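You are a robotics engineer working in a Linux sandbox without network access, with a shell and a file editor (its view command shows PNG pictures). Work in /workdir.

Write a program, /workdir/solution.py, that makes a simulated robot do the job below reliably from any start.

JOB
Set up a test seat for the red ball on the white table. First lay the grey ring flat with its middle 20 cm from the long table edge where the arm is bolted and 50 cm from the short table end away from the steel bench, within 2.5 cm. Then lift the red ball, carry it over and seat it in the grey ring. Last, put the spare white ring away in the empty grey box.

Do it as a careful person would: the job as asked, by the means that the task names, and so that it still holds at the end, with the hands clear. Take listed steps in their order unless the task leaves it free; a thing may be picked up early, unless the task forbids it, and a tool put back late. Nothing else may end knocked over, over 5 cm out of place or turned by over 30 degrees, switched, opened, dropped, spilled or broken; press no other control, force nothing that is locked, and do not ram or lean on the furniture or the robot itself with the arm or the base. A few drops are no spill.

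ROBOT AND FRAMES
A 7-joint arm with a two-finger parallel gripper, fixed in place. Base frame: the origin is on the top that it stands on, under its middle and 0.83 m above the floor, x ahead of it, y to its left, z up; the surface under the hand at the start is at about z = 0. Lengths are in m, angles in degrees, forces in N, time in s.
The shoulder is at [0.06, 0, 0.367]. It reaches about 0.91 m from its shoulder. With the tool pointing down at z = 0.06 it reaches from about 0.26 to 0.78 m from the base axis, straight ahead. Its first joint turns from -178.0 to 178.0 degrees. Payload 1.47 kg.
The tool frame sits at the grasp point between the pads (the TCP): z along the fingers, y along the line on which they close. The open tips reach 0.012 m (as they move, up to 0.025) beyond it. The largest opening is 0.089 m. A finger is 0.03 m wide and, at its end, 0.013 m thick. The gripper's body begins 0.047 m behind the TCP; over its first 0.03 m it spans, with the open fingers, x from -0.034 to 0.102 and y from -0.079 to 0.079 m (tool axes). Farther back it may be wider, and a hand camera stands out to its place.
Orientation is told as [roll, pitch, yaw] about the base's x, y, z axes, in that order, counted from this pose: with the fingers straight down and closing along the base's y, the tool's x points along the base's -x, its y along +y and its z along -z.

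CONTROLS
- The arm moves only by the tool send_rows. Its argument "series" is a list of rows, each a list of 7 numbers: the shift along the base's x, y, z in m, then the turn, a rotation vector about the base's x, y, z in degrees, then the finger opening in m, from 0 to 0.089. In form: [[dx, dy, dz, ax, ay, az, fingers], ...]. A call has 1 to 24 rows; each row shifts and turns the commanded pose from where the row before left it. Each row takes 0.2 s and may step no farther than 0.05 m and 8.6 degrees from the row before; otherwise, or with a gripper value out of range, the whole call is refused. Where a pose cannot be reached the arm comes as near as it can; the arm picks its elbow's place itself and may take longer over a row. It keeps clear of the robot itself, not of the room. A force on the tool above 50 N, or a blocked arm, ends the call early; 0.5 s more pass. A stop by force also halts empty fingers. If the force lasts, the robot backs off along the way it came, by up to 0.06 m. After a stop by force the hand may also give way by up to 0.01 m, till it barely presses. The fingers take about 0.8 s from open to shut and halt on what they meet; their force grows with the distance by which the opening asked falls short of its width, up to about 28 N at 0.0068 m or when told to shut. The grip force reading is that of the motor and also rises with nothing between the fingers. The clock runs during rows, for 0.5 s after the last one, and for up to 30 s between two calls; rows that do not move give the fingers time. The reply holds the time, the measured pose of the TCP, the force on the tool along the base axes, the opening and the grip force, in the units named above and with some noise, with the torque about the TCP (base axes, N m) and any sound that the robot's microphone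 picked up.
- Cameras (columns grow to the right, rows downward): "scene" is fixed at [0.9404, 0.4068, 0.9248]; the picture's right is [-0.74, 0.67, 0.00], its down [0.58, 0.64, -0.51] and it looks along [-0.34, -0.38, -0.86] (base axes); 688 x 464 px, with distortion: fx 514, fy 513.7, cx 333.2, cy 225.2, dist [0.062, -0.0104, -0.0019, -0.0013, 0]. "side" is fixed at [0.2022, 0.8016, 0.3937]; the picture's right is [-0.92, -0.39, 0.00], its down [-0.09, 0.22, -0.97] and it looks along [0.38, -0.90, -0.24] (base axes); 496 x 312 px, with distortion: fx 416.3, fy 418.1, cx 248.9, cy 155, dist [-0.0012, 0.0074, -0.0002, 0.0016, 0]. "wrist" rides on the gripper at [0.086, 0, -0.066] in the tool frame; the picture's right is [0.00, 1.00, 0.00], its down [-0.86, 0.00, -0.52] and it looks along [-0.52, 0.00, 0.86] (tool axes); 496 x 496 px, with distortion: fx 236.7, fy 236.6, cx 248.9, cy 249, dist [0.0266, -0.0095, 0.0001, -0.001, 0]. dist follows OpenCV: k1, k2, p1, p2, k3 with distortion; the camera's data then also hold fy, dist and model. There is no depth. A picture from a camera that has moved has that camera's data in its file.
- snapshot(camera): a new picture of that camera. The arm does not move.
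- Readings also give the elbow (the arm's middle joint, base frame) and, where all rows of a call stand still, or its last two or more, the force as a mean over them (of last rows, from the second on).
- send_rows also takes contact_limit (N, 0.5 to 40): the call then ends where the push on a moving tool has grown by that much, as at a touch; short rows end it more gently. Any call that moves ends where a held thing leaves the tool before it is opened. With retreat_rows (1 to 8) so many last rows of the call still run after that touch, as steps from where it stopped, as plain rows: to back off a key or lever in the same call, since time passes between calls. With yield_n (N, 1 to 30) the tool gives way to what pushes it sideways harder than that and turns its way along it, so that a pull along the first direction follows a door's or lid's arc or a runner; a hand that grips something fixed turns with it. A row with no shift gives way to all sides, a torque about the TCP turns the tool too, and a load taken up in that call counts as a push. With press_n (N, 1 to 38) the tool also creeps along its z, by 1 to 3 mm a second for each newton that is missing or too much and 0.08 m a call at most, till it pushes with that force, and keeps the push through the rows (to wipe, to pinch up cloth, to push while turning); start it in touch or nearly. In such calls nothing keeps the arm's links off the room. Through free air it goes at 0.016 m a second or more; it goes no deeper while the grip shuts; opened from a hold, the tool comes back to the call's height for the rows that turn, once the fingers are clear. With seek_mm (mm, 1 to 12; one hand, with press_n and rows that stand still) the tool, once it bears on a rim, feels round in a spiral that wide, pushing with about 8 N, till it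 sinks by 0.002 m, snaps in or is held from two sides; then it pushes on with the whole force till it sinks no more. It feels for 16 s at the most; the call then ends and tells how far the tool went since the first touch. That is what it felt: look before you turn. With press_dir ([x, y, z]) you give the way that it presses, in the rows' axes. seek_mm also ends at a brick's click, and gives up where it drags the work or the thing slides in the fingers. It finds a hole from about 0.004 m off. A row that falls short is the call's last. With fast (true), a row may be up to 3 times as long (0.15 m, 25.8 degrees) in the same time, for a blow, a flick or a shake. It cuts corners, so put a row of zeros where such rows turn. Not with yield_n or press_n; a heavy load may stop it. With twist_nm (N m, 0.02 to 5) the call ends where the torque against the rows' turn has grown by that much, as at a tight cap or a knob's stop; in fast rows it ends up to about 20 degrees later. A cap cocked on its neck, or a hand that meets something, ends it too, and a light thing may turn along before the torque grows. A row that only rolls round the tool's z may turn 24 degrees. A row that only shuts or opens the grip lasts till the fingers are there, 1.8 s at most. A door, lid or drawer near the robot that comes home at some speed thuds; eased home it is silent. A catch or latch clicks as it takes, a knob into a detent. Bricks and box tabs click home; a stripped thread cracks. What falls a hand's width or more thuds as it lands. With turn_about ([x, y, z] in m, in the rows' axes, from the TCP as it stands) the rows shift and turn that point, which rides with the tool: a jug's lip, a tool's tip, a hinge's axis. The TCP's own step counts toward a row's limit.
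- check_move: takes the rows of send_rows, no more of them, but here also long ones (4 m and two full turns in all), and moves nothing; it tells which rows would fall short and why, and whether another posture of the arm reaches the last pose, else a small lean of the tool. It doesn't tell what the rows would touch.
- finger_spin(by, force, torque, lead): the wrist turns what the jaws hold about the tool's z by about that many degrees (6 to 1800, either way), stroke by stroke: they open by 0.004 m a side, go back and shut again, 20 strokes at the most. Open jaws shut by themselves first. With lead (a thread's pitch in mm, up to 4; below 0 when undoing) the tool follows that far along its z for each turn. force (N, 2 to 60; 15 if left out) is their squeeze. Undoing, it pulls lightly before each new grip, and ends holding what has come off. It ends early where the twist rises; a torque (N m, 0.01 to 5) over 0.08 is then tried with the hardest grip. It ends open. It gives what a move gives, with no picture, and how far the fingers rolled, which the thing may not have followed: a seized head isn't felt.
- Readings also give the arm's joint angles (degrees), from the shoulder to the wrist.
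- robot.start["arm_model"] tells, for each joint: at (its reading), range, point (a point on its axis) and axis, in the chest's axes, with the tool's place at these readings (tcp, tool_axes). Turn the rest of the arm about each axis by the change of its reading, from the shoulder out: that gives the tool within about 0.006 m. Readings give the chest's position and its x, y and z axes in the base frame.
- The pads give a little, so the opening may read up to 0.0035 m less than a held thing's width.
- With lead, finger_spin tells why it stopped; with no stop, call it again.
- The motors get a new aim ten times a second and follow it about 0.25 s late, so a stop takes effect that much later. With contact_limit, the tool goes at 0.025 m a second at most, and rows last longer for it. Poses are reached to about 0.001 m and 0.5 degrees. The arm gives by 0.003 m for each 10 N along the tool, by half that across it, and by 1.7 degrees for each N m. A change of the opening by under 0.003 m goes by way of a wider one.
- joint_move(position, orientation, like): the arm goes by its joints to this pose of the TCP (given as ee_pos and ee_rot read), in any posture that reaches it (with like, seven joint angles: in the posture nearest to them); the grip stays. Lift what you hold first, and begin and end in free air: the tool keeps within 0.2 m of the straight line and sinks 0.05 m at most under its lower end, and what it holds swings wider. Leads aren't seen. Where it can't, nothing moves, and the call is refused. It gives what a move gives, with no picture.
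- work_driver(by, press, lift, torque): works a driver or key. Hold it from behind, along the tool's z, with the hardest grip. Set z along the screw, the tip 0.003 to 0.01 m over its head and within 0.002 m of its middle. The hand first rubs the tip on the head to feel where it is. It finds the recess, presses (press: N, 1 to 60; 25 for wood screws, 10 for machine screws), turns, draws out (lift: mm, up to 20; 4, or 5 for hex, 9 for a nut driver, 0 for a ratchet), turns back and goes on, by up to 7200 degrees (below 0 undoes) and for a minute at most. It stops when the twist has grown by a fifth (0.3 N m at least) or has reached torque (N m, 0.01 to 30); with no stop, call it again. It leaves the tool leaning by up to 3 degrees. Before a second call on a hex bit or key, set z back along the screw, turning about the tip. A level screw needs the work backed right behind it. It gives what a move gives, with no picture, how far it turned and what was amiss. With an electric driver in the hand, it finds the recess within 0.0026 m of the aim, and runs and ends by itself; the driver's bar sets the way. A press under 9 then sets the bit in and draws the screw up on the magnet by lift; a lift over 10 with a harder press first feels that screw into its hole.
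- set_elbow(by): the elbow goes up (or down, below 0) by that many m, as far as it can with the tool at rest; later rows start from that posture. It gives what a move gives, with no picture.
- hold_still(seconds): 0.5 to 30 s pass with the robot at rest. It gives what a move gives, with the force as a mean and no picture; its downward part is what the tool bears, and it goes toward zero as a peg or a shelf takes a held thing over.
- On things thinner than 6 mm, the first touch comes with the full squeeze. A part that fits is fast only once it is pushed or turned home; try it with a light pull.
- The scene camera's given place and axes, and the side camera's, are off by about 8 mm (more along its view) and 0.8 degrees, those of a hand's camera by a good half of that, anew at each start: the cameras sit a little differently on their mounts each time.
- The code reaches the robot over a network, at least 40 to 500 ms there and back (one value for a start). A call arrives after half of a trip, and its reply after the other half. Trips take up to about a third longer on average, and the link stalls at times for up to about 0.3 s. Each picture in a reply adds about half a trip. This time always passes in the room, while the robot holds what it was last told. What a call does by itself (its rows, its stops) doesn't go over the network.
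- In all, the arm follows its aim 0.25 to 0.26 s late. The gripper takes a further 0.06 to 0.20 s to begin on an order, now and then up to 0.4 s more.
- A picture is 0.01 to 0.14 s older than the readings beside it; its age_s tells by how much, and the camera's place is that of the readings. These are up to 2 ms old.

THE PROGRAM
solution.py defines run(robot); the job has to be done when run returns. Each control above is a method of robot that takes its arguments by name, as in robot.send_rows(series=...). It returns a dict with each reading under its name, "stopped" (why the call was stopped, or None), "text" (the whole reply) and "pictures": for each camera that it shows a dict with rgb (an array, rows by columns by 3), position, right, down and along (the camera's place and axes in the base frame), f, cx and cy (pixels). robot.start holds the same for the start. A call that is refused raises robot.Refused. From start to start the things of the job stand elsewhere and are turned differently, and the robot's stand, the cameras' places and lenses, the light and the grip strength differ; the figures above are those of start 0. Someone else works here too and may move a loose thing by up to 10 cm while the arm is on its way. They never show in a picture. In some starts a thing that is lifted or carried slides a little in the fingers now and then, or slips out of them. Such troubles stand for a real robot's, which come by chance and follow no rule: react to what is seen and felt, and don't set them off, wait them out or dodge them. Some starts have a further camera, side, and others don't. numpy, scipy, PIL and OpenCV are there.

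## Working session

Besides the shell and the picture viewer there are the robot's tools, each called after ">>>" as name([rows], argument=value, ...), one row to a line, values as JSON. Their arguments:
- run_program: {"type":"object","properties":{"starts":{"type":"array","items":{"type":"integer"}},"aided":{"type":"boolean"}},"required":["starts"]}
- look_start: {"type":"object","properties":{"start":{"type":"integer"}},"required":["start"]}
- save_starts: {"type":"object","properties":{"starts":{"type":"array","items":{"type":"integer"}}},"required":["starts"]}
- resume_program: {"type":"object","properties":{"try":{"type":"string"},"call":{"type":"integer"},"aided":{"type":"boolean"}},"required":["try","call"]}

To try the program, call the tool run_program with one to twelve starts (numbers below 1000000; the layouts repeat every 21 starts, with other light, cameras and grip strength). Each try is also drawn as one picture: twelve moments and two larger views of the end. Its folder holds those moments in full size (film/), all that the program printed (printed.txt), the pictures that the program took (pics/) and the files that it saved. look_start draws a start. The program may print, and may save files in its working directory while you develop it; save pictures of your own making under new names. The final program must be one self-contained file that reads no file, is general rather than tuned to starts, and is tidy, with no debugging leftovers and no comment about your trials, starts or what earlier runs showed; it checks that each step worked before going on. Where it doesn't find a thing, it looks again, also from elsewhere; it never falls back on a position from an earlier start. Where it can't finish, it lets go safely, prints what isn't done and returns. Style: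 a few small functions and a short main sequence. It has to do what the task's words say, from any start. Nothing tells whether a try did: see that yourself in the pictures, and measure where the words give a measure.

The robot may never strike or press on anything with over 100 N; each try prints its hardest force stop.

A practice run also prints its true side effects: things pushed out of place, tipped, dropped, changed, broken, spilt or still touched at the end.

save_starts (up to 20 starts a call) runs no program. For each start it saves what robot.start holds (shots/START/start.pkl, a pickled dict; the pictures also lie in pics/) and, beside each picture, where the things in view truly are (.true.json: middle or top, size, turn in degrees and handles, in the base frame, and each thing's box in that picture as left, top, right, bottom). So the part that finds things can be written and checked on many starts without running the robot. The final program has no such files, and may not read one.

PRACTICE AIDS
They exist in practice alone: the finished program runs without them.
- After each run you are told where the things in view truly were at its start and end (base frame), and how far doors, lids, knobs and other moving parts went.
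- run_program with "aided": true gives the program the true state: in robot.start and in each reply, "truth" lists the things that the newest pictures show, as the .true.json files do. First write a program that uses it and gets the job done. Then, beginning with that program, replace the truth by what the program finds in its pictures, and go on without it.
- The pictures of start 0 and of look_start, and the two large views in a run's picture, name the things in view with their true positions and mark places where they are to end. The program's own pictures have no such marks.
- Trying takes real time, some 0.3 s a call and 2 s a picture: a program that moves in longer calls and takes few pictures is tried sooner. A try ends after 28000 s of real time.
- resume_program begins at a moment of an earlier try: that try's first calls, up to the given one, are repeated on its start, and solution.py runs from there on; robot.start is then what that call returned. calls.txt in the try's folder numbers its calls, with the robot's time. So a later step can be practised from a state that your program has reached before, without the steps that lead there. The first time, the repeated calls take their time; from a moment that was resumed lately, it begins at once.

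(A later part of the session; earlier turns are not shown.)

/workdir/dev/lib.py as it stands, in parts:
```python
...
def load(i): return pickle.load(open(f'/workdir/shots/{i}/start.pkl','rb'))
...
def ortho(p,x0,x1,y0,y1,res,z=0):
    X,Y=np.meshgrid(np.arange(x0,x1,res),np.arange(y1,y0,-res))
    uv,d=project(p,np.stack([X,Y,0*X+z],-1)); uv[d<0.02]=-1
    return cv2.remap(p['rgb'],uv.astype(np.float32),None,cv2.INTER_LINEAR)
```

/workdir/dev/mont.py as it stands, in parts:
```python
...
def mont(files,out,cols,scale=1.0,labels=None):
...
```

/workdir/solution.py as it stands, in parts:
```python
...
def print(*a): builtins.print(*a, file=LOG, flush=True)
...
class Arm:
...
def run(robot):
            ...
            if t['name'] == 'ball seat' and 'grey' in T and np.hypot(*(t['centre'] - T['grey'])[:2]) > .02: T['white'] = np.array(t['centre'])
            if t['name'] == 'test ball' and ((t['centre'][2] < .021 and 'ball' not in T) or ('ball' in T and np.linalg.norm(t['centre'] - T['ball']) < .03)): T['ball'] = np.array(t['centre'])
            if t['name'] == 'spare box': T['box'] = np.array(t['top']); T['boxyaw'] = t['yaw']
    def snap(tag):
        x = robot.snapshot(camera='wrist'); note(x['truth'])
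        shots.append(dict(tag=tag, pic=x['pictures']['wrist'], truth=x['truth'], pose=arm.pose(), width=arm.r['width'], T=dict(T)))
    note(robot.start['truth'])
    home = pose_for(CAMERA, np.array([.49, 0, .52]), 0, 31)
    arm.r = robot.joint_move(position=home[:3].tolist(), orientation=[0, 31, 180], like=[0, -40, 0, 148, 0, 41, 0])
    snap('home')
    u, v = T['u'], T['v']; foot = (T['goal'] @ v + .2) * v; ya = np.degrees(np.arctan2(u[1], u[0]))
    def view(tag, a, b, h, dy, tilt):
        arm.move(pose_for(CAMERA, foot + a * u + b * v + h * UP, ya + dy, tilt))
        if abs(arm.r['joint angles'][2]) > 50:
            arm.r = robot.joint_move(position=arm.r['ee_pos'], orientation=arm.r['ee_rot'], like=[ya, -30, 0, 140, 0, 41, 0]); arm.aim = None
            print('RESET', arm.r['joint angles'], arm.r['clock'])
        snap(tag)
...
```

```bash
cd /workdir; for s in 22 25 28 31 38; do echo == $s; grep -E "^(PLAN|NO|RESET|GRIP 0 )|stopped|sound|hear" runs/007_start$s/log.txt | sed 's/\[array.*\])//; s/np.float64//g' | cut -c1-250; done
```

```text
== 22
PLAN 0.0 [0.715 0.066 0.025 5.754 0.   ] , (0.03)] stretch 0.59
GRIP 0 0.0413 28.1 [0.6, 0.4, 0.1] [0.7144, 0.0647, 0.0249] None
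PLAN 0.0 [ 0.5   -0.04   0.025 -5.194  0.   ] , (0.03)] stretch 0.378
MOVE 43.9 [ 0.5    -0.04    0.115  -5.1944  0.    ] err [-0.2 -0.8 -0.4 -0.1 -0.1] stopped in row 17: the held thing left the tool; the command [0.4, -0.2, -0.4] 0.0 [-9.5, 17.9, 3.9, 134.7, -2.0, 27.6, 1.3] []
stopped in row 17: the held thing left the tool; the commanded pose is now the measured one
MOVE 48.3 [ 0.5    -0.04    0.024  -5.1944  0.    ] err [-0.5 -0.2  8.3 -0.1 -0.1] stopped in row 2: the force on the tool changed by as much a [-0.5, 0.4, 0.6] 0.0 [-8.2, 31.9, 2.3, 132.5, -3.5, 15.8, 2.4] []
PLAN 0.5 [ 0.273 -0.031  0.032 -8.319 -5.   ] , (0.03)] stretch 0.181
GRIP 0 0.0376 27.5 [-0.1, -0.1, 1.0] [0.273, -0.0319, 0.0326] None
PLAN 0.0 [ 0.527 -0.024  0.037 -2.942  0.   ] , (0.03)] stretch 0.4
MOVE 83.0 [ 0.527  -0.024   0.0346 -2.9419  0.    ] err [ 0.3 -0.3  2.9  0.1  0.2] stopped in row 2: the force on the tool changed by as much a [-0.4, 0.3, 2.1] 0.0376 [-7.7, 33.7, 4.0, 127.2, -7.0, 19.1, 5.0] []
PLAN 0.0 [ 0.586  0.136  0.025 14.497  0.   ] , (0.03)] stretch 0.477
GRIP 0 0.0412 27.6 [-1.5, -0.3, 2.3] [0.5858, 0.1369, 0.0244] None
PLAN 5.7 [  0.842  -0.176   0.045 -12.676  25.   ] [(0.01), (0.009072433713207826)] stretch 0.641
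== 25
PLAN 0.0 [ 0.332  0.376  0.025 54.118  0.   ] , (0.03)] stretch 0.4
GRIP 0 0.0409 21.3 [0.3, 0.0, -0.6] [0.334, 0.3727, 0.0244] None
PLAN 0.0 [ 0.452  0.325  0.025 39.664  0.   ] , (0.03)] stretch 0.444
MOVE 46.9 [ 0.4521  0.3251  0.024  39.6639  0.    ] err [ 1.6 -1.   0.2  0.2  0. ] stopped in row 2: the force on the tool changed by as much a [0.5, 0.5, 0.6] 0.0409 [28.4, 41.0, 10.0, 116.5, -15.6, 23.7, 10.4] []
PLAN 0.5 [ 0.251  0.087  0.032 24.603 -5.   ] , (0.0239851572720362)] stretch 0.176
GRIP 0 0.0377 21.3 [-0.5, 0.6, 0.2] [0.2513, 0.0878, 0.0324] None
PLAN 0.0 [ 0.455  0.325  0.037 39.447  0.   ] , (0.03)] stretch 0.443
PLAN 1.5 [  0.153   0.258   0.028  70.248 -15.   ] , (0.023525284154984956)] stretch 0.276
GRIP 0 0.0413 21.7 [-0.8, -0.4, 0.3] [0.1517, 0.2575, 0.0298] None
PLAN 5.613 [ 0.622  0.512  0.043 42.33  15.   ] [(0.005), (0.009623800226643999)] stretch 0.632
MOVE 113.6 [ 0.6053  0.4967  0.13   42.3302 15.    ] err [-103.5  -52.7   -4.1    6.8   -7. ] stopped in row 11: the held thing left the tool; the command [0.6, 0.4, 0.2] 0.0 [19.6, 44.7, 30.1, 96.1, -32.1, 39.5, 15.6] ['heard: thud']
heard: thud
stopped in row 11: the held thing left the tool; the commanded pose is now the measured one
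MOVE 118.5 [ 0.6225  0.5124  0.0431 42.3302 15.    ] err [ 1.7  1.5 40.4 -0.   1.6] stopped in row 1: the force on the tool changed by as much a [0.2, 0.6, 0.7] 0.0 [30.0, 71.5, 24.1, 53.9, -30.7, 42.9, 12.8] []
== 28
PLAN 0.0 [0.707 0.062 0.025 5.474 0.   ] , (0.03)] stretch 0.582
PLAN 0.0 [0.762 0.043 0.025 3.505 0.   ] , (0.03)] stretch 0.634
PLAN 0.5 [0.78  0.037 0.026 2.946 5.   ] , (0.03)] stretch 0.631
GRIP 0 0.042 21.0 [-0.6, 0.2, -0.2] [0.7792, 0.0368, 0.0257] None
PLAN 0.5 [  0.451  -0.09    0.026 -12.995   5.   ] , (0.03)] stretch 0.32
MOVE 53.4 [  0.4506  -0.0901   0.0252 -12.9946   5.    ] err [ 0.9 -1.4  0.3  0.  -0.1] stopped in row 2: the force on the tool changed by as much a [-0.5, 0.0, -0.2] 0.042 [-11.8, 29.4, -0.3, 144.1, 5.3, 1.6, -4.4] []
PLAN 0.0 [ 0.358  0.068  0.03  12.854  0.   ] , (0.03)] stretch 0.247
GRIP 0 0.0376 21.1 [-0.5, 0.6, 0.2] [0.3593, 0.0682, 0.0284] None
PLAN 0.0 [  0.451  -0.091   0.035 -13.102   0.   ] , (0.03)] stretch 0.336
MOVE 80.1 [  0.451   -0.091    0.0334 -13.1016   0.    ] err [ 0.8  0.1 -0.2  0.1  0.1] stopped in row 2: the force on the tool changed by as much a [-1.3, -0.8, -0.3] 0.0376 [-10.6, 28.1, -1.8, 140.9, 3.3, 10.9, -2.3] []
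PLAN 0.5 [ 0.268  0.018  0.026  4.922 -5.   ] , (0.03)] stretch 0.178
GRIP 0 0.0417 20.5 [0.0, 0.0, -0.2] [0.2676, 0.0177, 0.0271] None
PLAN 6.738 [  0.867  -0.196   0.042 -13.656  40.   ] [(0.005), (0.008287881373538829)] stretch 0.641
MOVE 105.4 [  0.8112  -0.1825   0.1109 -13.6561  40.    ] err [-358.9  136.7    4.7   12.1  -30.6] stopped in row 14: the held thing left the tool; the command [-0.1, -0.2, 0.6] 0.0004 [-9.1, 9.3, 2.7, 152.4, 5.7, 9.0, -10.5] ['heard: thud']
heard: thud
stopped in row 14: the held thing left the tool; the commanded pose is now the measured one
MOVE 115.3 [  0.8675  -0.1962   0.0419 -13.6561  40.    ] err [-0.9 -0.9  0.1  0.2 -0. ] None [0.3, 0.2, -0.3] 0.0004 [-12.4, 86.8, -2.5, 41.1, 6.7, 12.2, -4.2] ['heard: thud']
== 31
PLAN 3.0 [  0.649  -0.497   0.029 -85.215  25.   ] , (0.022047094397982206)] stretch 0.642
GRIP 0 0.0415 22.8 [0.8, 0.8, 0.1] [0.6474, -0.499, 0.029] None
PLAN 2.5 [  0.325  -0.382   0.029 -55.246  25.   ] , (0.03)] stretch 0.326
MOVE 44.2 [  0.325   -0.3819   0.0282 -55.2457  25.    ] err [-2.6 -2.1  0.9 -0.3  0.1] stopped in row 2: the force on the tool changed by as much a [0.1, -0.2, 0.1] 0.0412 [-51.5, 38.5, -5.9, 143.0, -8.2, -26.7, 8.5] []
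PLAN 0.5 [  0.243  -0.121   0.032 -33.398  -5.   ] , (0.03)] stretch 0.185
MOVE 57.3 [  0.2455  -0.1223   0.0665 -33.3985  -5.    ] err [ 4.1 -1.7 44.7 -0.1 -0.1] stopped in row 3: the arm was blocked (arm near the robot's  [0.0, -0.7, 0.3] 0.0624 [-68.9, -14.8, 43.9, 172.5, 26.4, 25.7, -17.4] []
stopped in row 3: the arm was blocked (arm near the robot's body); the commanded pose is now the measured one
MOVE 59.0 [  0.2429  -0.1206   0.0316 -33.3985  -5.    ] err [ 5.4 -3.2 61.7 -0.1 -0.1] stopped in row 2: the arm was blocked (arm near the robot's  [0.4, -0.5, -0.3] 0.0624 [-73.3, -7.7, 46.3, 172.9, 20.4, 18.6, -13.5] []
stopped in row 2: the arm was blocked (arm near the robot's body); the commanded pose is now the measured one
GRIP 0 0.0001 18.6 [0.0, -0.2, -1.0] [0.2483, -0.1238, 0.0932] None
PLAN 0.0 [  0.322  -0.383   0.037 -55.625   0.   ] , (0.029590338110893993)] stretch 0.397
PLAN 0.833 [   0.231   -0.367    0.025 -140.017    0.   ] , (0.023975084267836157)] stretch 0.342
GRIP 0 0.0417 22.9 [0.7, 0.7, 0.3] [0.2308, -0.3671, 0.0244] None
PLAN 4.502 [  0.581  -0.64    0.046 -50.841  35.   ] [(0.01), (0.012673856318383452)] stretch 0.642
RESET [-50.1, 30.0, 1.7, 90.0, 2.9, 28.8, -6.1] 119.2
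== 38
PLAN 0.0 [  0.655  -0.122   0.025 -11.587   0.   ] , (0.03)] stretch 0.54
GRIP 0 0.0406 20.5 [-0.3, -0.2, 0.4] [0.6548, -0.1211, 0.0246] None
PLAN 0.0 [  0.55   -0.09    0.025 -10.408   0.   ] , (0.03)] stretch 0.433
PLAN 0.334 [  0.3    -0.139   0.03  -60.078   0.   ] , (0.02185821253195759)] stretch 0.22
GRIP 0 0.0377 19.6 [0.2, 0.3, 0.3] [0.3005, -0.1393, 0.0299] None
PLAN 0.0 [  0.549  -0.09    0.035 -10.429   0.   ] , (0.03)] stretch 0.43
MOVE 68.8 [  0.549   -0.09     0.0334 -10.4285   0.    ] err [-1.6  0.5 -0.9 -0.2 -0.1] stopped in row 2: the force on the tool changed by as much a [0.0, -1.0, 0.7] 0.0377 [-18.2, 37.8, 7.0, 120.4, -11.5, 22.6, 8.5] []
PLAN 0.5 [ 0.276  0.01   0.026  2.638 -5.   ] , (0.03)] stretch 0.185
GRIP 0 0.0415 20.0 [-0.3, -0.5, 0.5] [0.2768, 0.0102, 0.0268] None
MOVE 88.3 [ 0.2843  0.0103  0.1158  2.6385 -5.    ] err [-1.9  0.7 -7.3 -0.1  0.1] stopped in row 9: the held thing left the tool; the commande [-0.6, -0.2, -0.5] 0.0002 [-26.6, -13.7, 36.8, 173.7, 22.1, 23.8, -14.2] []
stopped in row 9: the held thing left the tool; the commanded pose is now the measured one
PLAN 5.403 [ 0.871 -0.078  0.047 -5.515 30.   ] [(0.01), (0.010473846872756777)] stretch 0.642
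```

```bash
cd /workdir/dev; cat > data.py <<'E'
import pickle,glob,numpy as np
def runs(pat='00[67]_start*'):
    for d in sorted(glob.glob('/workdir/runs/'+pat)):
        try: yield d.split('/')[-1],pickle.load(open(d+'/shots.pkl','rb'))
        except FileNotFoundError: pass
E
cat > t3.py <<'E'
from data import *; from lib import *; from mont import mont
ims=[];lab=[]
R=list(runs())
for tag,key,z in [('home','white',.008),('near','white',.008),('hover_white','white',.008),('low_white','white',.008),('home','grey',.008),('low_grey','grey',.008),('after_ball','grey',.008),('near3','grey',.008),('after_white','white',.012),('far2','white',.012)]:
    for n,sh in R:
        s=[s for s in sh if s['tag']==tag][-1]; c=s['T'][key]
        ims.append(ortho(s['pic'],c[0]-.048,c[0]+.048,c[1]-.048,c[1]+.048,.0008,z)[:120,:120,::-1]); lab.append(n[9:] if tag=='home' else '')
mont(ims,'m0.png',16,1,[l or ' ' for l in lab])
E
python3 t3.py
```

```text
(no output)
```

View /workdir/dev/m0.png

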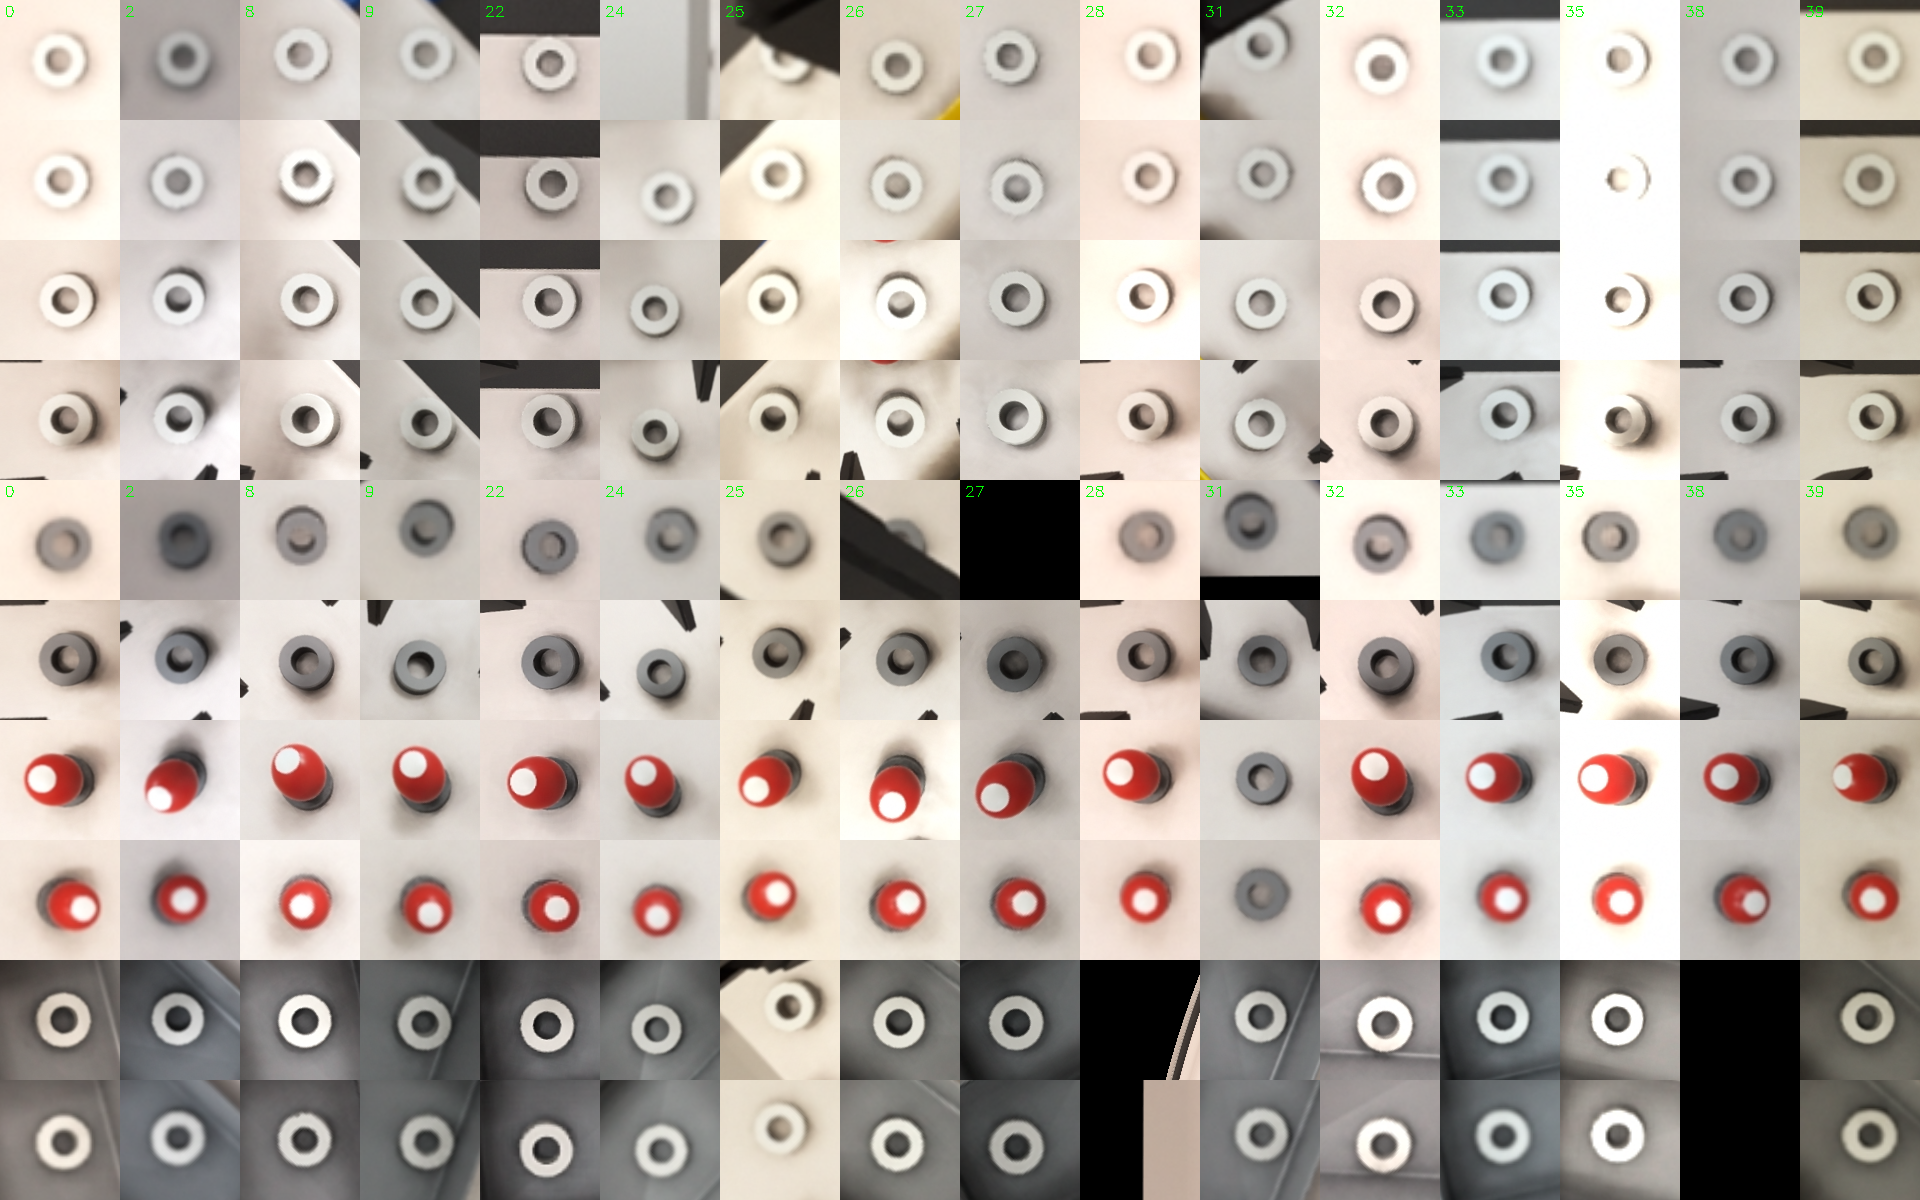

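```bash
cd /workdir; cp solution.py dev/aided.py; cd dev; cat > see.py <<'E'
import cv2
import numpy as np
from scipy import ndimage, optimize
from scipy.spatial.transform import Rotation

UP = np.array([0.0, 0.0, 1.0])
RING_R, HOLE_R, RING_H, BALL_R = 0.021, 0.0105, 0.008, 0.019
BOX_HALF, BOX_H, BOX_FLOOR = np.array([0.07, 0.10]), 0.06, 0.004


class View:
    """One undistorted picture, with the camera's pose corrected for the error of its mount."""

    def __init__(self, picture, mount=np.zeros(6)):
        self.lens = np.array([[picture["f"], 0, picture["cx"]],
                              [0, picture.get("fy", picture["f"]), picture["cy"]], [0, 0, 1]])
        dist = np.array(picture.get("dist", np.zeros(5)), float)
        self.rgb = cv2.undistort(np.ascontiguousarray(picture["rgb"]), self.lens, dist).astype(np.float32)
        self.told = np.array(picture["position"]), np.column_stack([picture[k] for k in ("right", "down", "along")])
        self.remount(mount)

    def remount(self, mount):
        origin, frame = self.told
        self.origin = origin + frame @ mount[:3]
        self.frame = frame @ Rotation.from_rotvec(mount[3:]).as_matrix()

    def pixels(self, points):
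        seen = (points - self.origin) @ self.frame @ self.lens.T
        return np.where(seen[..., 2:] > 0.01, seen[..., :2] / np.maximum(seen[..., 2:], 0.01), -99)

    def rays(self, pixels):
        rays = np.insert(np.asarray(pixels, float), 2, 1, axis=-1) @ np.linalg.inv(self.lens).T @ self.frame.T
        return rays / np.linalg.norm(rays, axis=-1, keepdims=True)

    def on_level(self, pixels, z):
        rays = self.rays(pixels)
        return self.origin + rays * (z - self.origin[2]) / np.minimum(rays[..., 2:], -1e-3)

    def colours(self, points):
        at = self.pixels(points).astype(np.float32)
        flat = at.reshape(-1, at.shape[-2], 2)
        return cv2.remap(self.rgb, flat, None, cv2.INTER_LINEAR).reshape(points.shape)

    def grid(self, z, step):
        """Points of the level z that the picture may show, as rows (y) and columns (x)."""
        middle = self.on_level(self.lens[:2, 2], z)
        span = np.arange(-1, 1, step / min(1.4 * self.origin[2], 0.5)) * min(1.4 * self.origin[2], 0.5)
        return middle + np.stack([*np.meshgrid(span, span), np.zeros((len(span),) * 2)], -1)


def brightness(rgb):
    return rgb.mean(-1)


def saturation(rgb):
    return np.ptp(rgb, axis=-1) / (rgb.max(-1) + 10)


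def table_white(view):
    plain = brightness(view.rgb)[saturation(view.rgb) < 0.3]
    return np.percentile(plain, 85)


def circle(centre, radius, count=32):
    turn = np.linspace(0, 2 * np.pi, count, endpoint=False)
    return centre + radius * np.column_stack([np.cos(turn), np.sin(turn), 0 * turn])


def edge_field(rgb, floor):
    """Edges of either sign and any contrast, as complex numbers with twice the edge's angle."""
    light = cv2.GaussianBlur(np.log(brightness(rgb) + 20), (0, 0), 0.8)
    down, across = np.gradient(light)
    slope = across + 1j * down
    return slope ** 2 / (cv2.GaussianBlur(np.abs(slope) ** 2, (0, 0), 2.5) + floor ** 2)


def outline_match(field, normals):
    """How well the edges fit an outline, given as an image of its normals, at each place."""
    kernel = normals ** 2 / np.sum(np.abs(normals) ** 2)
    return sum(cv2.filter2D(np.float32(part(field)), -1, np.float32(part(kernel)), borderType=cv2.BORDER_CONSTANT)
               for part in (np.real, np.imag))


def summit(score, grid, row, col):
    """The place of a peak of the score, finer than the grid."""
    patch = score[row - 1:row + 2, col - 1:col + 2]
    weight = patch - patch.min() + 1e-9
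    def off(a, b, c): return 0.5 * (a - c) / min(a - 2 * b + c, -1e-9)
    step = grid[0, 1, 0] - grid[0, 0, 0]
    return grid[row, col] + step * np.array([off(*patch[1]), off(*patch[:, 1]), 0])


def ring_candidates(view, z=RING_H, floor=0.004):
    grid = view.grid(z, 0.001)
    field = edge_field(view.colours(grid), floor)
    offset = np.arange(-25, 26) + 1j * np.arange(-25, 26)[:, None]
    parts = [outline_match(field, np.exp(1j * np.angle(offset) - (np.abs(offset) - 1000 * r) ** 2 / 3))
                for r in (RING_R, HOLE_R)]
    score = sum(parts) / 2
    peaks = (score == ndimage.maximum_filter(score, 21)) & (score > 0.25)
    white = table_white(view)
    out = []
    for row, col in np.argwhere(peaks[1:-1, 1:-1]) + 1:
        centre = summit(score, grid, row, col)
        hole, face, around = (view.colours(circle(centre, r)) for r in (0.006, 0.016, 0.032))
        out.append(dict(c=centre, score=score[row, col], outer=parts[0][row, col], inner=parts[1][row, col],
                        hole=np.median(brightness(hole)) / white, face=np.median(brightness(face)) / white,
                        around=np.median(brightness(around)) / white, even=np.divide(*np.percentile(brightness(face) + 1, [10, 90])),
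                        sat=np.median(saturation(face)), sat_around=np.mean(saturation(around) > .35)))
    return out


def ball_candidates(view):
    red, green, blue = np.moveaxis(cv2.GaussianBlur(view.rgb, (0, 0), 0.7), -1, 0)
    mask = (red > 1.6 * np.maximum(green, blue) + 8).astype(np.uint8)
    out = []
    white = table_white(view)
    for contour in cv2.findContours(mask, cv2.RETR_EXTERNAL, cv2.CHAIN_APPROX_NONE)[0]:
        hull = cv2.convexHull(contour)[:, 0]
        if len(hull) < 8:
            continue
        rays = view.rays(hull)
        axis = np.linalg.lstsq(rays, np.ones(len(rays)), rcond=None)[0]
        axis /= np.linalg.norm(axis)
        angles = np.arccos(np.clip(rays @ axis, -1, 1))
        centre = view.origin + axis * BALL_R / np.sin(angles.mean())
        ground = view.on_level(view.pixels(centre), BALL_R)
        around = view.colours(circle(ground, 0.036))
        cover = cv2.contourArea(hull) / cv2.contourArea(cv2.convexHull(np.float32(view.pixels(centre + circle(0, BALL_R) @ np.linalg.svd(axis[None])[2][[1, 2, 0]]))))
        out.append(dict(c=centre, g=ground, rough=angles.std() / angles.mean(), cover=cover,
                        size=np.linalg.norm(ground - view.origin) / np.linalg.norm(centre - view.origin),
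                        table=np.mean((brightness(around) > 0.45 * white) & (saturation(around) < 0.35))))
    return out
E
cat > t4.py <<'E'
from data import *; from see import *
import time,pickle
from multiprocessing import Pool
cv2.setNumThreads(1)
def things(s):
    out=[]
    for t in s['truth']:
        if t['name']=='ball seat': out.append(('grey' if np.hypot(*(np.array(t['centre'])-s['T']['grey'])[:2])<.01 else 'white',np.array(t['centre'])))
    return out
def job(a):
    n,sh=a; res=[]
    for s in sh:
        if s['tag'].split('_')[0] in('at','down','open'): continue
        v=View(s['pic']); res.append(dict(run=n,tag=s['tag'],rings=ring_candidates(v),balls=ball_candidates(v),T=s['T'],truth=s['truth'],told=v.told))
    return res
if __name__=='__main__':
    t=time.time()
    with Pool(2) as p: R=sum(p.map(job,list(runs())),[])
    pickle.dump(R,open('cand.pkl','wb')); print(len(R),time.time()-t)
E
python3 t4.py; cat > t5.py <<'E'
import pickle,numpy as np
np.set_printoptions(suppress=True,precision=2,linewidth=200)
R=pickle.load(open('cand.pkl','rb'))
K=['score','outer','inner','hole','face','around','even','sat','sat_around']
G={'grey':[],'white':[],'false':[]}
for r in R:
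    for c in r['rings']:
        k='false'
        for n in('grey','white'):
            if n in r['T'] and np.hypot(*(c['c']-r['T'][n])[:2])<.02: k=n
        G[k].append(([c[x] for x in K],r['run'][9:],r['tag'],c['c']))
print(K)
for k,v in G.items():
    A=np.array([x[0] for x in v]); print(k,len(v)); print(np.percentile(A,[0,2,10,50,90,98,100],axis=0))
F=[x for x in G['false'] if x[0][7]<.35 and x[0][8]<.4]
for x in sorted(F,key=lambda x:-x[0][0])[:22]: print(np.array(x[0]),*x[1:])
K=['rough','cover','size','table'];G={'ball':[],'false':[]}
for r in R:
    for c in r['balls']:
        k='ball' if 'ball' in r['T'] and (np.hypot(*(c['g']-r['T']['ball'])[:2])<.025 or np.linalg.norm(c['c']-r['T']['ball'])<.025) else 'false'
        G[k].append(([c[x] for x in K],r['run'][9:],r['tag'],c['g']))
print(K)
for k,v in G.items():
    A=np.array([x[0] for x in v]); print(k,len(v)); print(np.percentile(A,[0,2,10,50,90,98,100],axis=0))
F=[x for x in G['false'] if x[0][0]<.12 and .7<x[0][2]<1.3]
for x in sorted(F,key=lambda x:-x[0][3])[:14]: print(np.array(x[0]),*x[1:])
E
python3 t5.py
```

```text
440 92.02460861206055
['score', 'outer', 'inner', 'hole', 'face', 'around', 'even', 'sat', 'sat_around']
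grey 312
[[0.26 0.03 0.01 0.02 0.07 0.16 0.   0.01 0.  ]
 [0.3  0.15 0.14 0.15 0.22 0.27 0.03 0.01 0.  ]
 [0.54 0.29 0.38 0.24 0.35 0.72 0.31 0.01 0.  ]
 [1.11 1.19 1.03 0.56 0.59 0.97 0.79 0.09 0.  ]
 [1.38 1.59 1.64 1.05 0.71 1.   0.98 0.67 0.09]
 [1.48 1.74 1.9  1.12 0.86 1.08 0.99 0.73 0.19]
 [1.79 2.05 2.18 1.2  1.07 1.17 0.99 0.73 0.22]]
white 292
[[0.25 0.01 0.08 0.08 0.06 0.09 0.   0.   0.  ]
 [0.27 0.1  0.21 0.14 0.13 0.15 0.04 0.   0.  ]
 [0.33 0.24 0.36 0.19 0.28 0.32 0.17 0.01 0.  ]
 [1.3  1.04 1.56 0.43 1.   0.91 0.95 0.04 0.  ]
 [1.77 1.68 1.92 0.76 1.06 1.   0.99 0.13 0.  ]
 [1.95 2.   2.04 1.   1.11 1.03 1.   0.21 0.17]
 [2.18 2.2  2.19 1.06 1.25 1.16 1.   0.66 0.72]]
false 31189
[[ 0.25 -0.35 -0.13  0.    0.    0.    0.    0.    0.  ]
 [ 0.25 -0.11  0.04  0.02  0.04  0.    0.01  0.01  0.  ]
 [ 0.26  0.01  0.17  0.1   0.1   0.13  0.08  0.03  0.  ]
 [ 0.31  0.24  0.41  0.3   0.31  0.31  0.41  0.12  0.  ]
 [ 0.45  0.49  0.67  0.95  0.87  0.78  0.88  0.7   0.72]
 [ 0.64  0.64  0.9   1.05  1.01  1.    0.96  0.84  1.  ]
 [ 1.47  1.72  2.2   1.25  1.21  1.19  1.    0.96  1.  ]]
[1.04 0.55 1.52 1.02 0.24 0.49 0.4  0.18 0.  ] 0 home [ 0.37 -0.2   0.01]
[1.04 1.03 1.05 1.03 0.71 0.36 0.71 0.04 0.06] 27 home [ 0.08 -0.23  0.01]
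[1.03 1.72 0.35 0.99 0.62 0.37 0.2  0.15 0.  ] 28 lifted_grey [0.69 0.04 0.01]
[1.03 0.43 1.63 1.06 0.25 0.56 0.33 0.17 0.03] 0 near2 [ 0.37 -0.2   0.01]
[1.02 1.08 0.97 0.97 0.64 0.33 0.71 0.15 0.03] 25 home [ 0.14 -0.18  0.01]
[ 1.01 -0.02  2.04  1.11  0.39  0.3   0.74  0.33  0.25] 27 over_grey [0.15 0.33 0.01]
[1.01 0.39 1.63 1.04 0.26 0.56 0.33 0.17 0.03] 0 near4 [ 0.37 -0.2   0.01]
[1.   0.4  1.59 1.05 0.25 0.56 0.32 0.17 0.  ] 0 near3 [ 0.37 -0.2   0.01]
[0.99 0.4  1.57 1.02 0.26 0.57 0.33 0.17 0.  ] 0 near [ 0.37 -0.2   0.01]
[0.99 0.18 1.8  1.01 0.22 0.42 0.33 0.21 0.34] 0 right [ 0.36 -0.19  0.01]
[0.98 1.42 0.54 0.9  1.04 0.33 0.97 0.05 0.  ] 26 home [ 0.22 -0.19  0.01]
[0.97 1.49 0.45 0.99 0.66 0.24 0.22 0.14 0.  ] 28 over_grey [ 0.37 -0.07  0.01]
[0.97 0.39 1.54 1.08 0.27 0.44 0.29 0.2  0.  ] 39 near [ 0.33 -0.24  0.01]
[0.96 0.97 0.94 0.99 0.71 0.38 0.71 0.1  0.  ] 26 home [ 0.13 -0.19  0.01]
[0.94 0.13 1.76 1.09 0.19 0.25 0.01 0.2  0.38] 25 lifted_ball [0.39 0.06 0.01]
[0.94 1.43 0.45 0.91 0.98 0.38 0.95 0.01 0.  ] 2 home [ 0.18 -0.15  0.01]
[0.94 1.6  0.27 0.91 1.06 0.32 0.93 0.04 0.  ] 27 near [ 0.13 -0.21  0.01]
[0.94 1.45 0.42 0.83 0.94 0.29 0.92 0.04 0.  ] 9 near [-0.15 -0.18  0.01]
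[0.93 1.41 0.45 0.96 1.08 0.39 0.97 0.03 0.  ] 26 near [ 0.17 -0.16  0.01]
[0.93 0.29 1.56 1.08 0.25 0.53 0.3  0.23 0.  ] 39 near4 [ 0.33 -0.24  0.01]
[0.92 0.3  1.55 1.01 0.31 0.48 0.39 0.24 0.28] 25 near [0.39 0.06 0.01]
[0.92 0.32 1.53 1.03 0.26 0.52 0.43 0.17 0.  ] 0 near3 [ 0.31 -0.2   0.01]
['rough', 'cover', 'size', 'table']
ball 246
[[0.   0.21 0.22 0.  ]
 [0.   0.4  0.47 0.22]
 [0.01 0.74 0.82 0.5 ]
 [0.02 0.93 0.93 1.  ]
 [0.07 0.99 0.99 1.  ]
 [0.28 1.   1.05 1.  ]
 [0.33 1.07 1.14 1.  ]]
false 356
[[0.01 0.06 0.08 0.  ]
 [0.01 0.16 0.25 0.  ]
 [0.02 0.34 0.48 0.09]
 [0.14 0.61 0.92 0.41]
 [0.27 0.95 2.13 0.69]
 [0.34 1.   2.39 1.  ]
 [0.4  1.   2.72 1.  ]]
[0.01 1.   1.01 1.  ] 0 after_ball [ 0.6  -0.04  0.02]
[0.01 0.94 0.96 1.  ] 2 after_ball [0.41 0.36 0.02]
[0.01 0.98 1.   1.  ] 8 after_ball [ 0.32 -0.38  0.02]
[0.01 1.   0.98 1.  ] 9 after_ball [ 0.33 -0.45  0.02]
[0.01 1.   1.01 1.  ] 22 after_ball [ 0.53 -0.03  0.02]
[0.01 0.99 0.91 1.  ] 24 after_ball [ 0.28 -0.42  0.02]
[0.01 0.98 0.93 1.  ] 25 after_ball [0.45 0.33 0.02]
[0.01 1.   0.96 1.  ] 26 after_ball [0.45 0.32 0.02]
[0.01 1.   1.04 1.  ] 27 after_ball [0.41 0.29 0.02]
[0.01 1.   0.98 1.  ] 28 after_ball [ 0.45 -0.09  0.02]
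[0.01 1.   1.03 1.  ] 32 after_ball [ 0.33 -0.38  0.02]
[0.01 0.99 0.95 1.  ] 33 after_ball [ 0.51 -0.04  0.02]
[0.01 0.98 0.96 1.  ] 35 after_ball [ 0.5  -0.04  0.02]
[0.01 1.   0.94 1.  ] 38 after_ball [ 0.55 -0.09  0.02]
```

```bash
cd /workdir/dev; cat > t5.py <<'E'
import pickle,numpy as np
np.set_printoptions(suppress=True,precision=2,linewidth=200)
R=pickle.load(open('cand.pkl','rb'))
K=['score','outer','inner','hole','face','around','even','sat','sat_around']
G={'grey':[],'white':[],'inbox':[],'false':[]}
for r in R:
    best={}
    ph=r['tag'].split('_')
    for c in r['rings']:
        k='false'
        for n in('grey','white'):
            if n in r['T'] and np.hypot(*(c['c']-r['T'][n])[:2])<.02: k=n
        x=([c[x] for x in K],r['run'][9:],r['tag'],c['c'])
        if k=='false': G[k].append(x); continue
        if ph[0] in('shut','lifted','over') and ph[1]==k: continue
        if k=='grey' and (r['tag'] in('after_ball','near3','far2','near4') or ph[-1]=='white'): continue
        if k=='white' and r['T']['white'][2]>.006: k='inbox'
        if k not in best or best[k][0][0]<c['score']: best[k]=x
    for k in best: G[k].append(best[k])
print(K)
for k in('grey','white','inbox'):
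    v=G[k]
    A=np.array([x[0] for x in v if x[0][0]>.7]); print(k,len(v),len(A)); print(np.percentile(A,[0,2,50,98,100],axis=0))
    print([(x[1],x[2],round(float(x[0][0]),2)) for x in v if x[0][0]<.9 and x[2] in('near','far','near2','near3','hover_'+k,'low_'+k,'over_ball','after_'+k)])
F=[x for x in G['false'] if x[0][7]<.3 and x[0][5]>.6 and x[0][6]>.55]
for x in sorted(F,key=lambda x:-x[0][0])[:14]: print(np.array(x[0]),*x[1:])
print('min');
F=[x for x in G['false'] if x[0][7]<.3  and x[0][6]>.55 and (x[0][5]>.6 or x[0][4]>1.3*x[0][3])]
for x in sorted(F,key=lambda x:-min(x[0][1:3]))[:8]: print(np.array(x[0]),*x[1:])
K=['rough','cover','size','table'];G={'ball':[],'false':[]}
for r in R:
    for c in r['balls']:
        k='ball' if any(n in r['T'] and (np.hypot(*(c['g']-r['T'][n])[:2])<.03 or np.linalg.norm(c['c']-r['T'][n])<.03) for n in('ball','goal')) else 'false'
        G[k].append(([c[x] for x in K],r['run'][9:],r['tag'],c['g']))
print(K)
F=[x for x in G['false'] if x[0][0]<.1 and .75<x[0][2]<1.25 and x[0][1]>.6]
for x in sorted(F,key=lambda x:-x[0][3])[:8]: print(np.array(x[0]),*x[1:])
A=np.array([x[0] for x in G['ball'] if x[2] in('near','near2','near3','hover_ball','low_ball','after_ball')]);print(np.percentile(A,[0,2,5,50,98,100],axis=0))
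E
python3 t5.py
```

```text
['score', 'outer', 'inner', 'hole', 'face', 'around', 'even', 'sat', 'sat_around']
grey 168 161
[[0.7  0.81 0.34 0.23 0.44 0.74 0.31 0.01 0.  ]
 [0.86 1.01 0.62 0.3  0.5  0.9  0.6  0.01 0.  ]
 [1.28 1.47 1.09 0.57 0.64 0.98 0.96 0.05 0.  ]
 [1.57 1.83 1.47 0.83 0.85 1.11 0.99 0.12 0.  ]
 [1.79 2.05 1.9  0.93 0.89 1.17 0.99 0.13 0.  ]]
[('0', 'near', 0.78), ('9', 'low_grey', 0.76), ('22', 'near', 0.7), ('26', 'far', 0.33), ('33', 'near', 0.61), ('39', 'near', 0.43)]
white 213 174
[[0.7  0.44 0.44 0.21 0.63 0.39 0.   0.   0.  ]
 [0.76 0.52 0.85 0.25 0.86 0.6  0.   0.   0.  ]
 [1.47 1.22 1.69 0.52 1.03 0.96 0.98 0.03 0.  ]
 [1.9  1.83 2.03 0.78 1.17 1.1  1.   0.11 0.  ]
 [1.94 1.99 2.08 1.   1.25 1.16 1.   0.16 0.25]]
[('8', 'near2', 0.55), ('8', 'near3', 0.29), ('9', 'near2', 0.27), ('25', 'near2', 0.48), ('25', 'near3', 0.42), ('26', 'over_ball', 0.76), ('27', 'over_ball', 0.38), ('33', 'near2', 0.37), ('33', 'over_ball', 0.26), ('33', 'near3', 0.43), ('35', 'near', 0.69), ('35', 'over_ball', 0.7)]
inbox 26 26
[[1.52 1.26 1.4  0.2  0.9  0.4  0.78 0.   0.  ]
 [1.53 1.39 1.41 0.21 0.92 0.4  0.81 0.   0.  ]
 [1.8  1.77 1.9  0.3  1.   0.49 0.93 0.04 0.  ]
 [2.17 2.18 2.17 0.45 1.09 0.63 1.   0.11 0.  ]
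 [2.18 2.2  2.19 0.46 1.12 0.65 1.   0.11 0.  ]]
[]
[0.9  0.89 0.92 0.34 0.99 0.87 0.96 0.03 0.  ] 24 over_ball [ 0.11 -0.22  0.01]
[0.89 0.88 0.9  0.34 0.99 0.91 0.94 0.03 0.  ] 24 after_ball [ 0.11 -0.22  0.01]
[0.76 0.6  0.92 0.39 0.99 0.91 0.95 0.04 0.06] 24 after_grey [ 0.11 -0.22  0.01]
[0.76 0.71 0.8  0.4  0.99 0.92 0.95 0.04 0.06] 24 over_grey [ 0.11 -0.22  0.01]
[0.59 0.77 0.42 0.3  0.39 0.7  0.71 0.21 0.  ] 35 lifted_white [ 0.12 -0.01  0.01]
[0.59 1.09 0.09 0.25 0.33 0.72 0.61 0.25 0.  ] 25 lifted_white [0.1  0.16 0.01]
[0.56 0.28 0.84 0.47 0.82 0.72 0.56 0.1  0.  ] 26 lifted_white [0.49 0.17 0.01]
[0.56 1.01 0.11 0.61 0.6  0.6  0.66 0.06 0.47] 24 over_ball [ 0.21 -0.3   0.01]
[0.55 0.45 0.65 0.23 0.42 0.69 0.6  0.05 0.  ] 38 near [-0.01 -0.27  0.01]
[0.54 0.51 0.58 0.69 0.74 0.86 0.93 0.22 0.  ] 39 lifted_ball [ 0.27 -0.05  0.01]
[0.53 0.55 0.51 0.28 0.36 0.92 0.6  0.27 0.06] 31 left [ 0.25 -0.12  0.01]
[0.53 0.8  0.25 0.6  0.62 0.71 0.68 0.09 0.06] 27 home [ 0.15 -0.44  0.01]
[0.52 0.44 0.6  0.46 0.7  1.1  0.59 0.28 0.06] 8 home [ 0.14 -0.18  0.01]
[0.51 0.49 0.54 0.46 0.95 0.77 0.89 0.1  0.09] 25 left [ 0.3  -0.06  0.01]
min
[0.9  0.89 0.92 0.34 0.99 0.87 0.96 0.03 0.  ] 24 over_ball [ 0.11 -0.22  0.01]
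[0.89 0.88 0.9  0.34 0.99 0.91 0.94 0.03 0.  ] 24 after_ball [ 0.11 -0.22  0.01]
[0.76 0.71 0.8  0.4  0.99 0.92 0.95 0.04 0.06] 24 over_grey [ 0.11 -0.22  0.01]
[0.67 0.67 0.67 0.23 0.36 0.42 0.65 0.17 0.  ] 25 hover_ball [ 0.23 -0.15  0.01]
[0.81 0.66 0.95 0.2  0.52 0.29 0.6  0.13 1.  ] 28 far [ 0.86 -0.4   0.01]
[0.68 0.71 0.64 0.61 0.84 0.52 0.72 0.06 0.09] 0 home [ 0.24 -0.19  0.01]
[0.83 0.64 1.02 0.23 0.58 0.38 0.71 0.1  1.  ] 33 far [ 0.92 -0.35  0.01]
[0.81 0.62 0.99 0.23 0.61 0.38 0.75 0.1  1.  ] 33 far2 [ 0.92 -0.35  0.01]
['rough', 'cover', 'size', 'table']
[0.01 1.   1.01 1.  ] 22 after_ball [ 0.53 -0.03  0.02]
[0.02 0.93 0.91 0.88] 31 lifted_white [ 0.24 -0.13  0.02]
[0.08 0.7  0.85 0.78] 38 over_ball [ 0.12 -0.34  0.02]
[0.05 0.96 1.03 0.75] 26 home [ 0.1  -0.23  0.02]
[0.04 0.87 0.88 0.69] 31 near4 [ 0.24 -0.12  0.02]
[0.01 0.93 0.91 0.66] 31 hover_white [ 0.24 -0.13  0.02]
[0.08 0.64 0.78 0.62] 25 hover_white [ 0.29 -0.15  0.02]
[0.08 0.6  0.78 0.62] 25 lifted_white [ 0.3  -0.15  0.02]
[[0.   0.82 0.86 0.59]
 [0.   0.83 0.86 0.66]
 [0.01 0.87 0.88 0.73]
 [0.01 0.98 0.94 1.  ]
 [0.03 1.   1.03 1.  ]
 [0.04 1.01 1.05 1.  ]]
```

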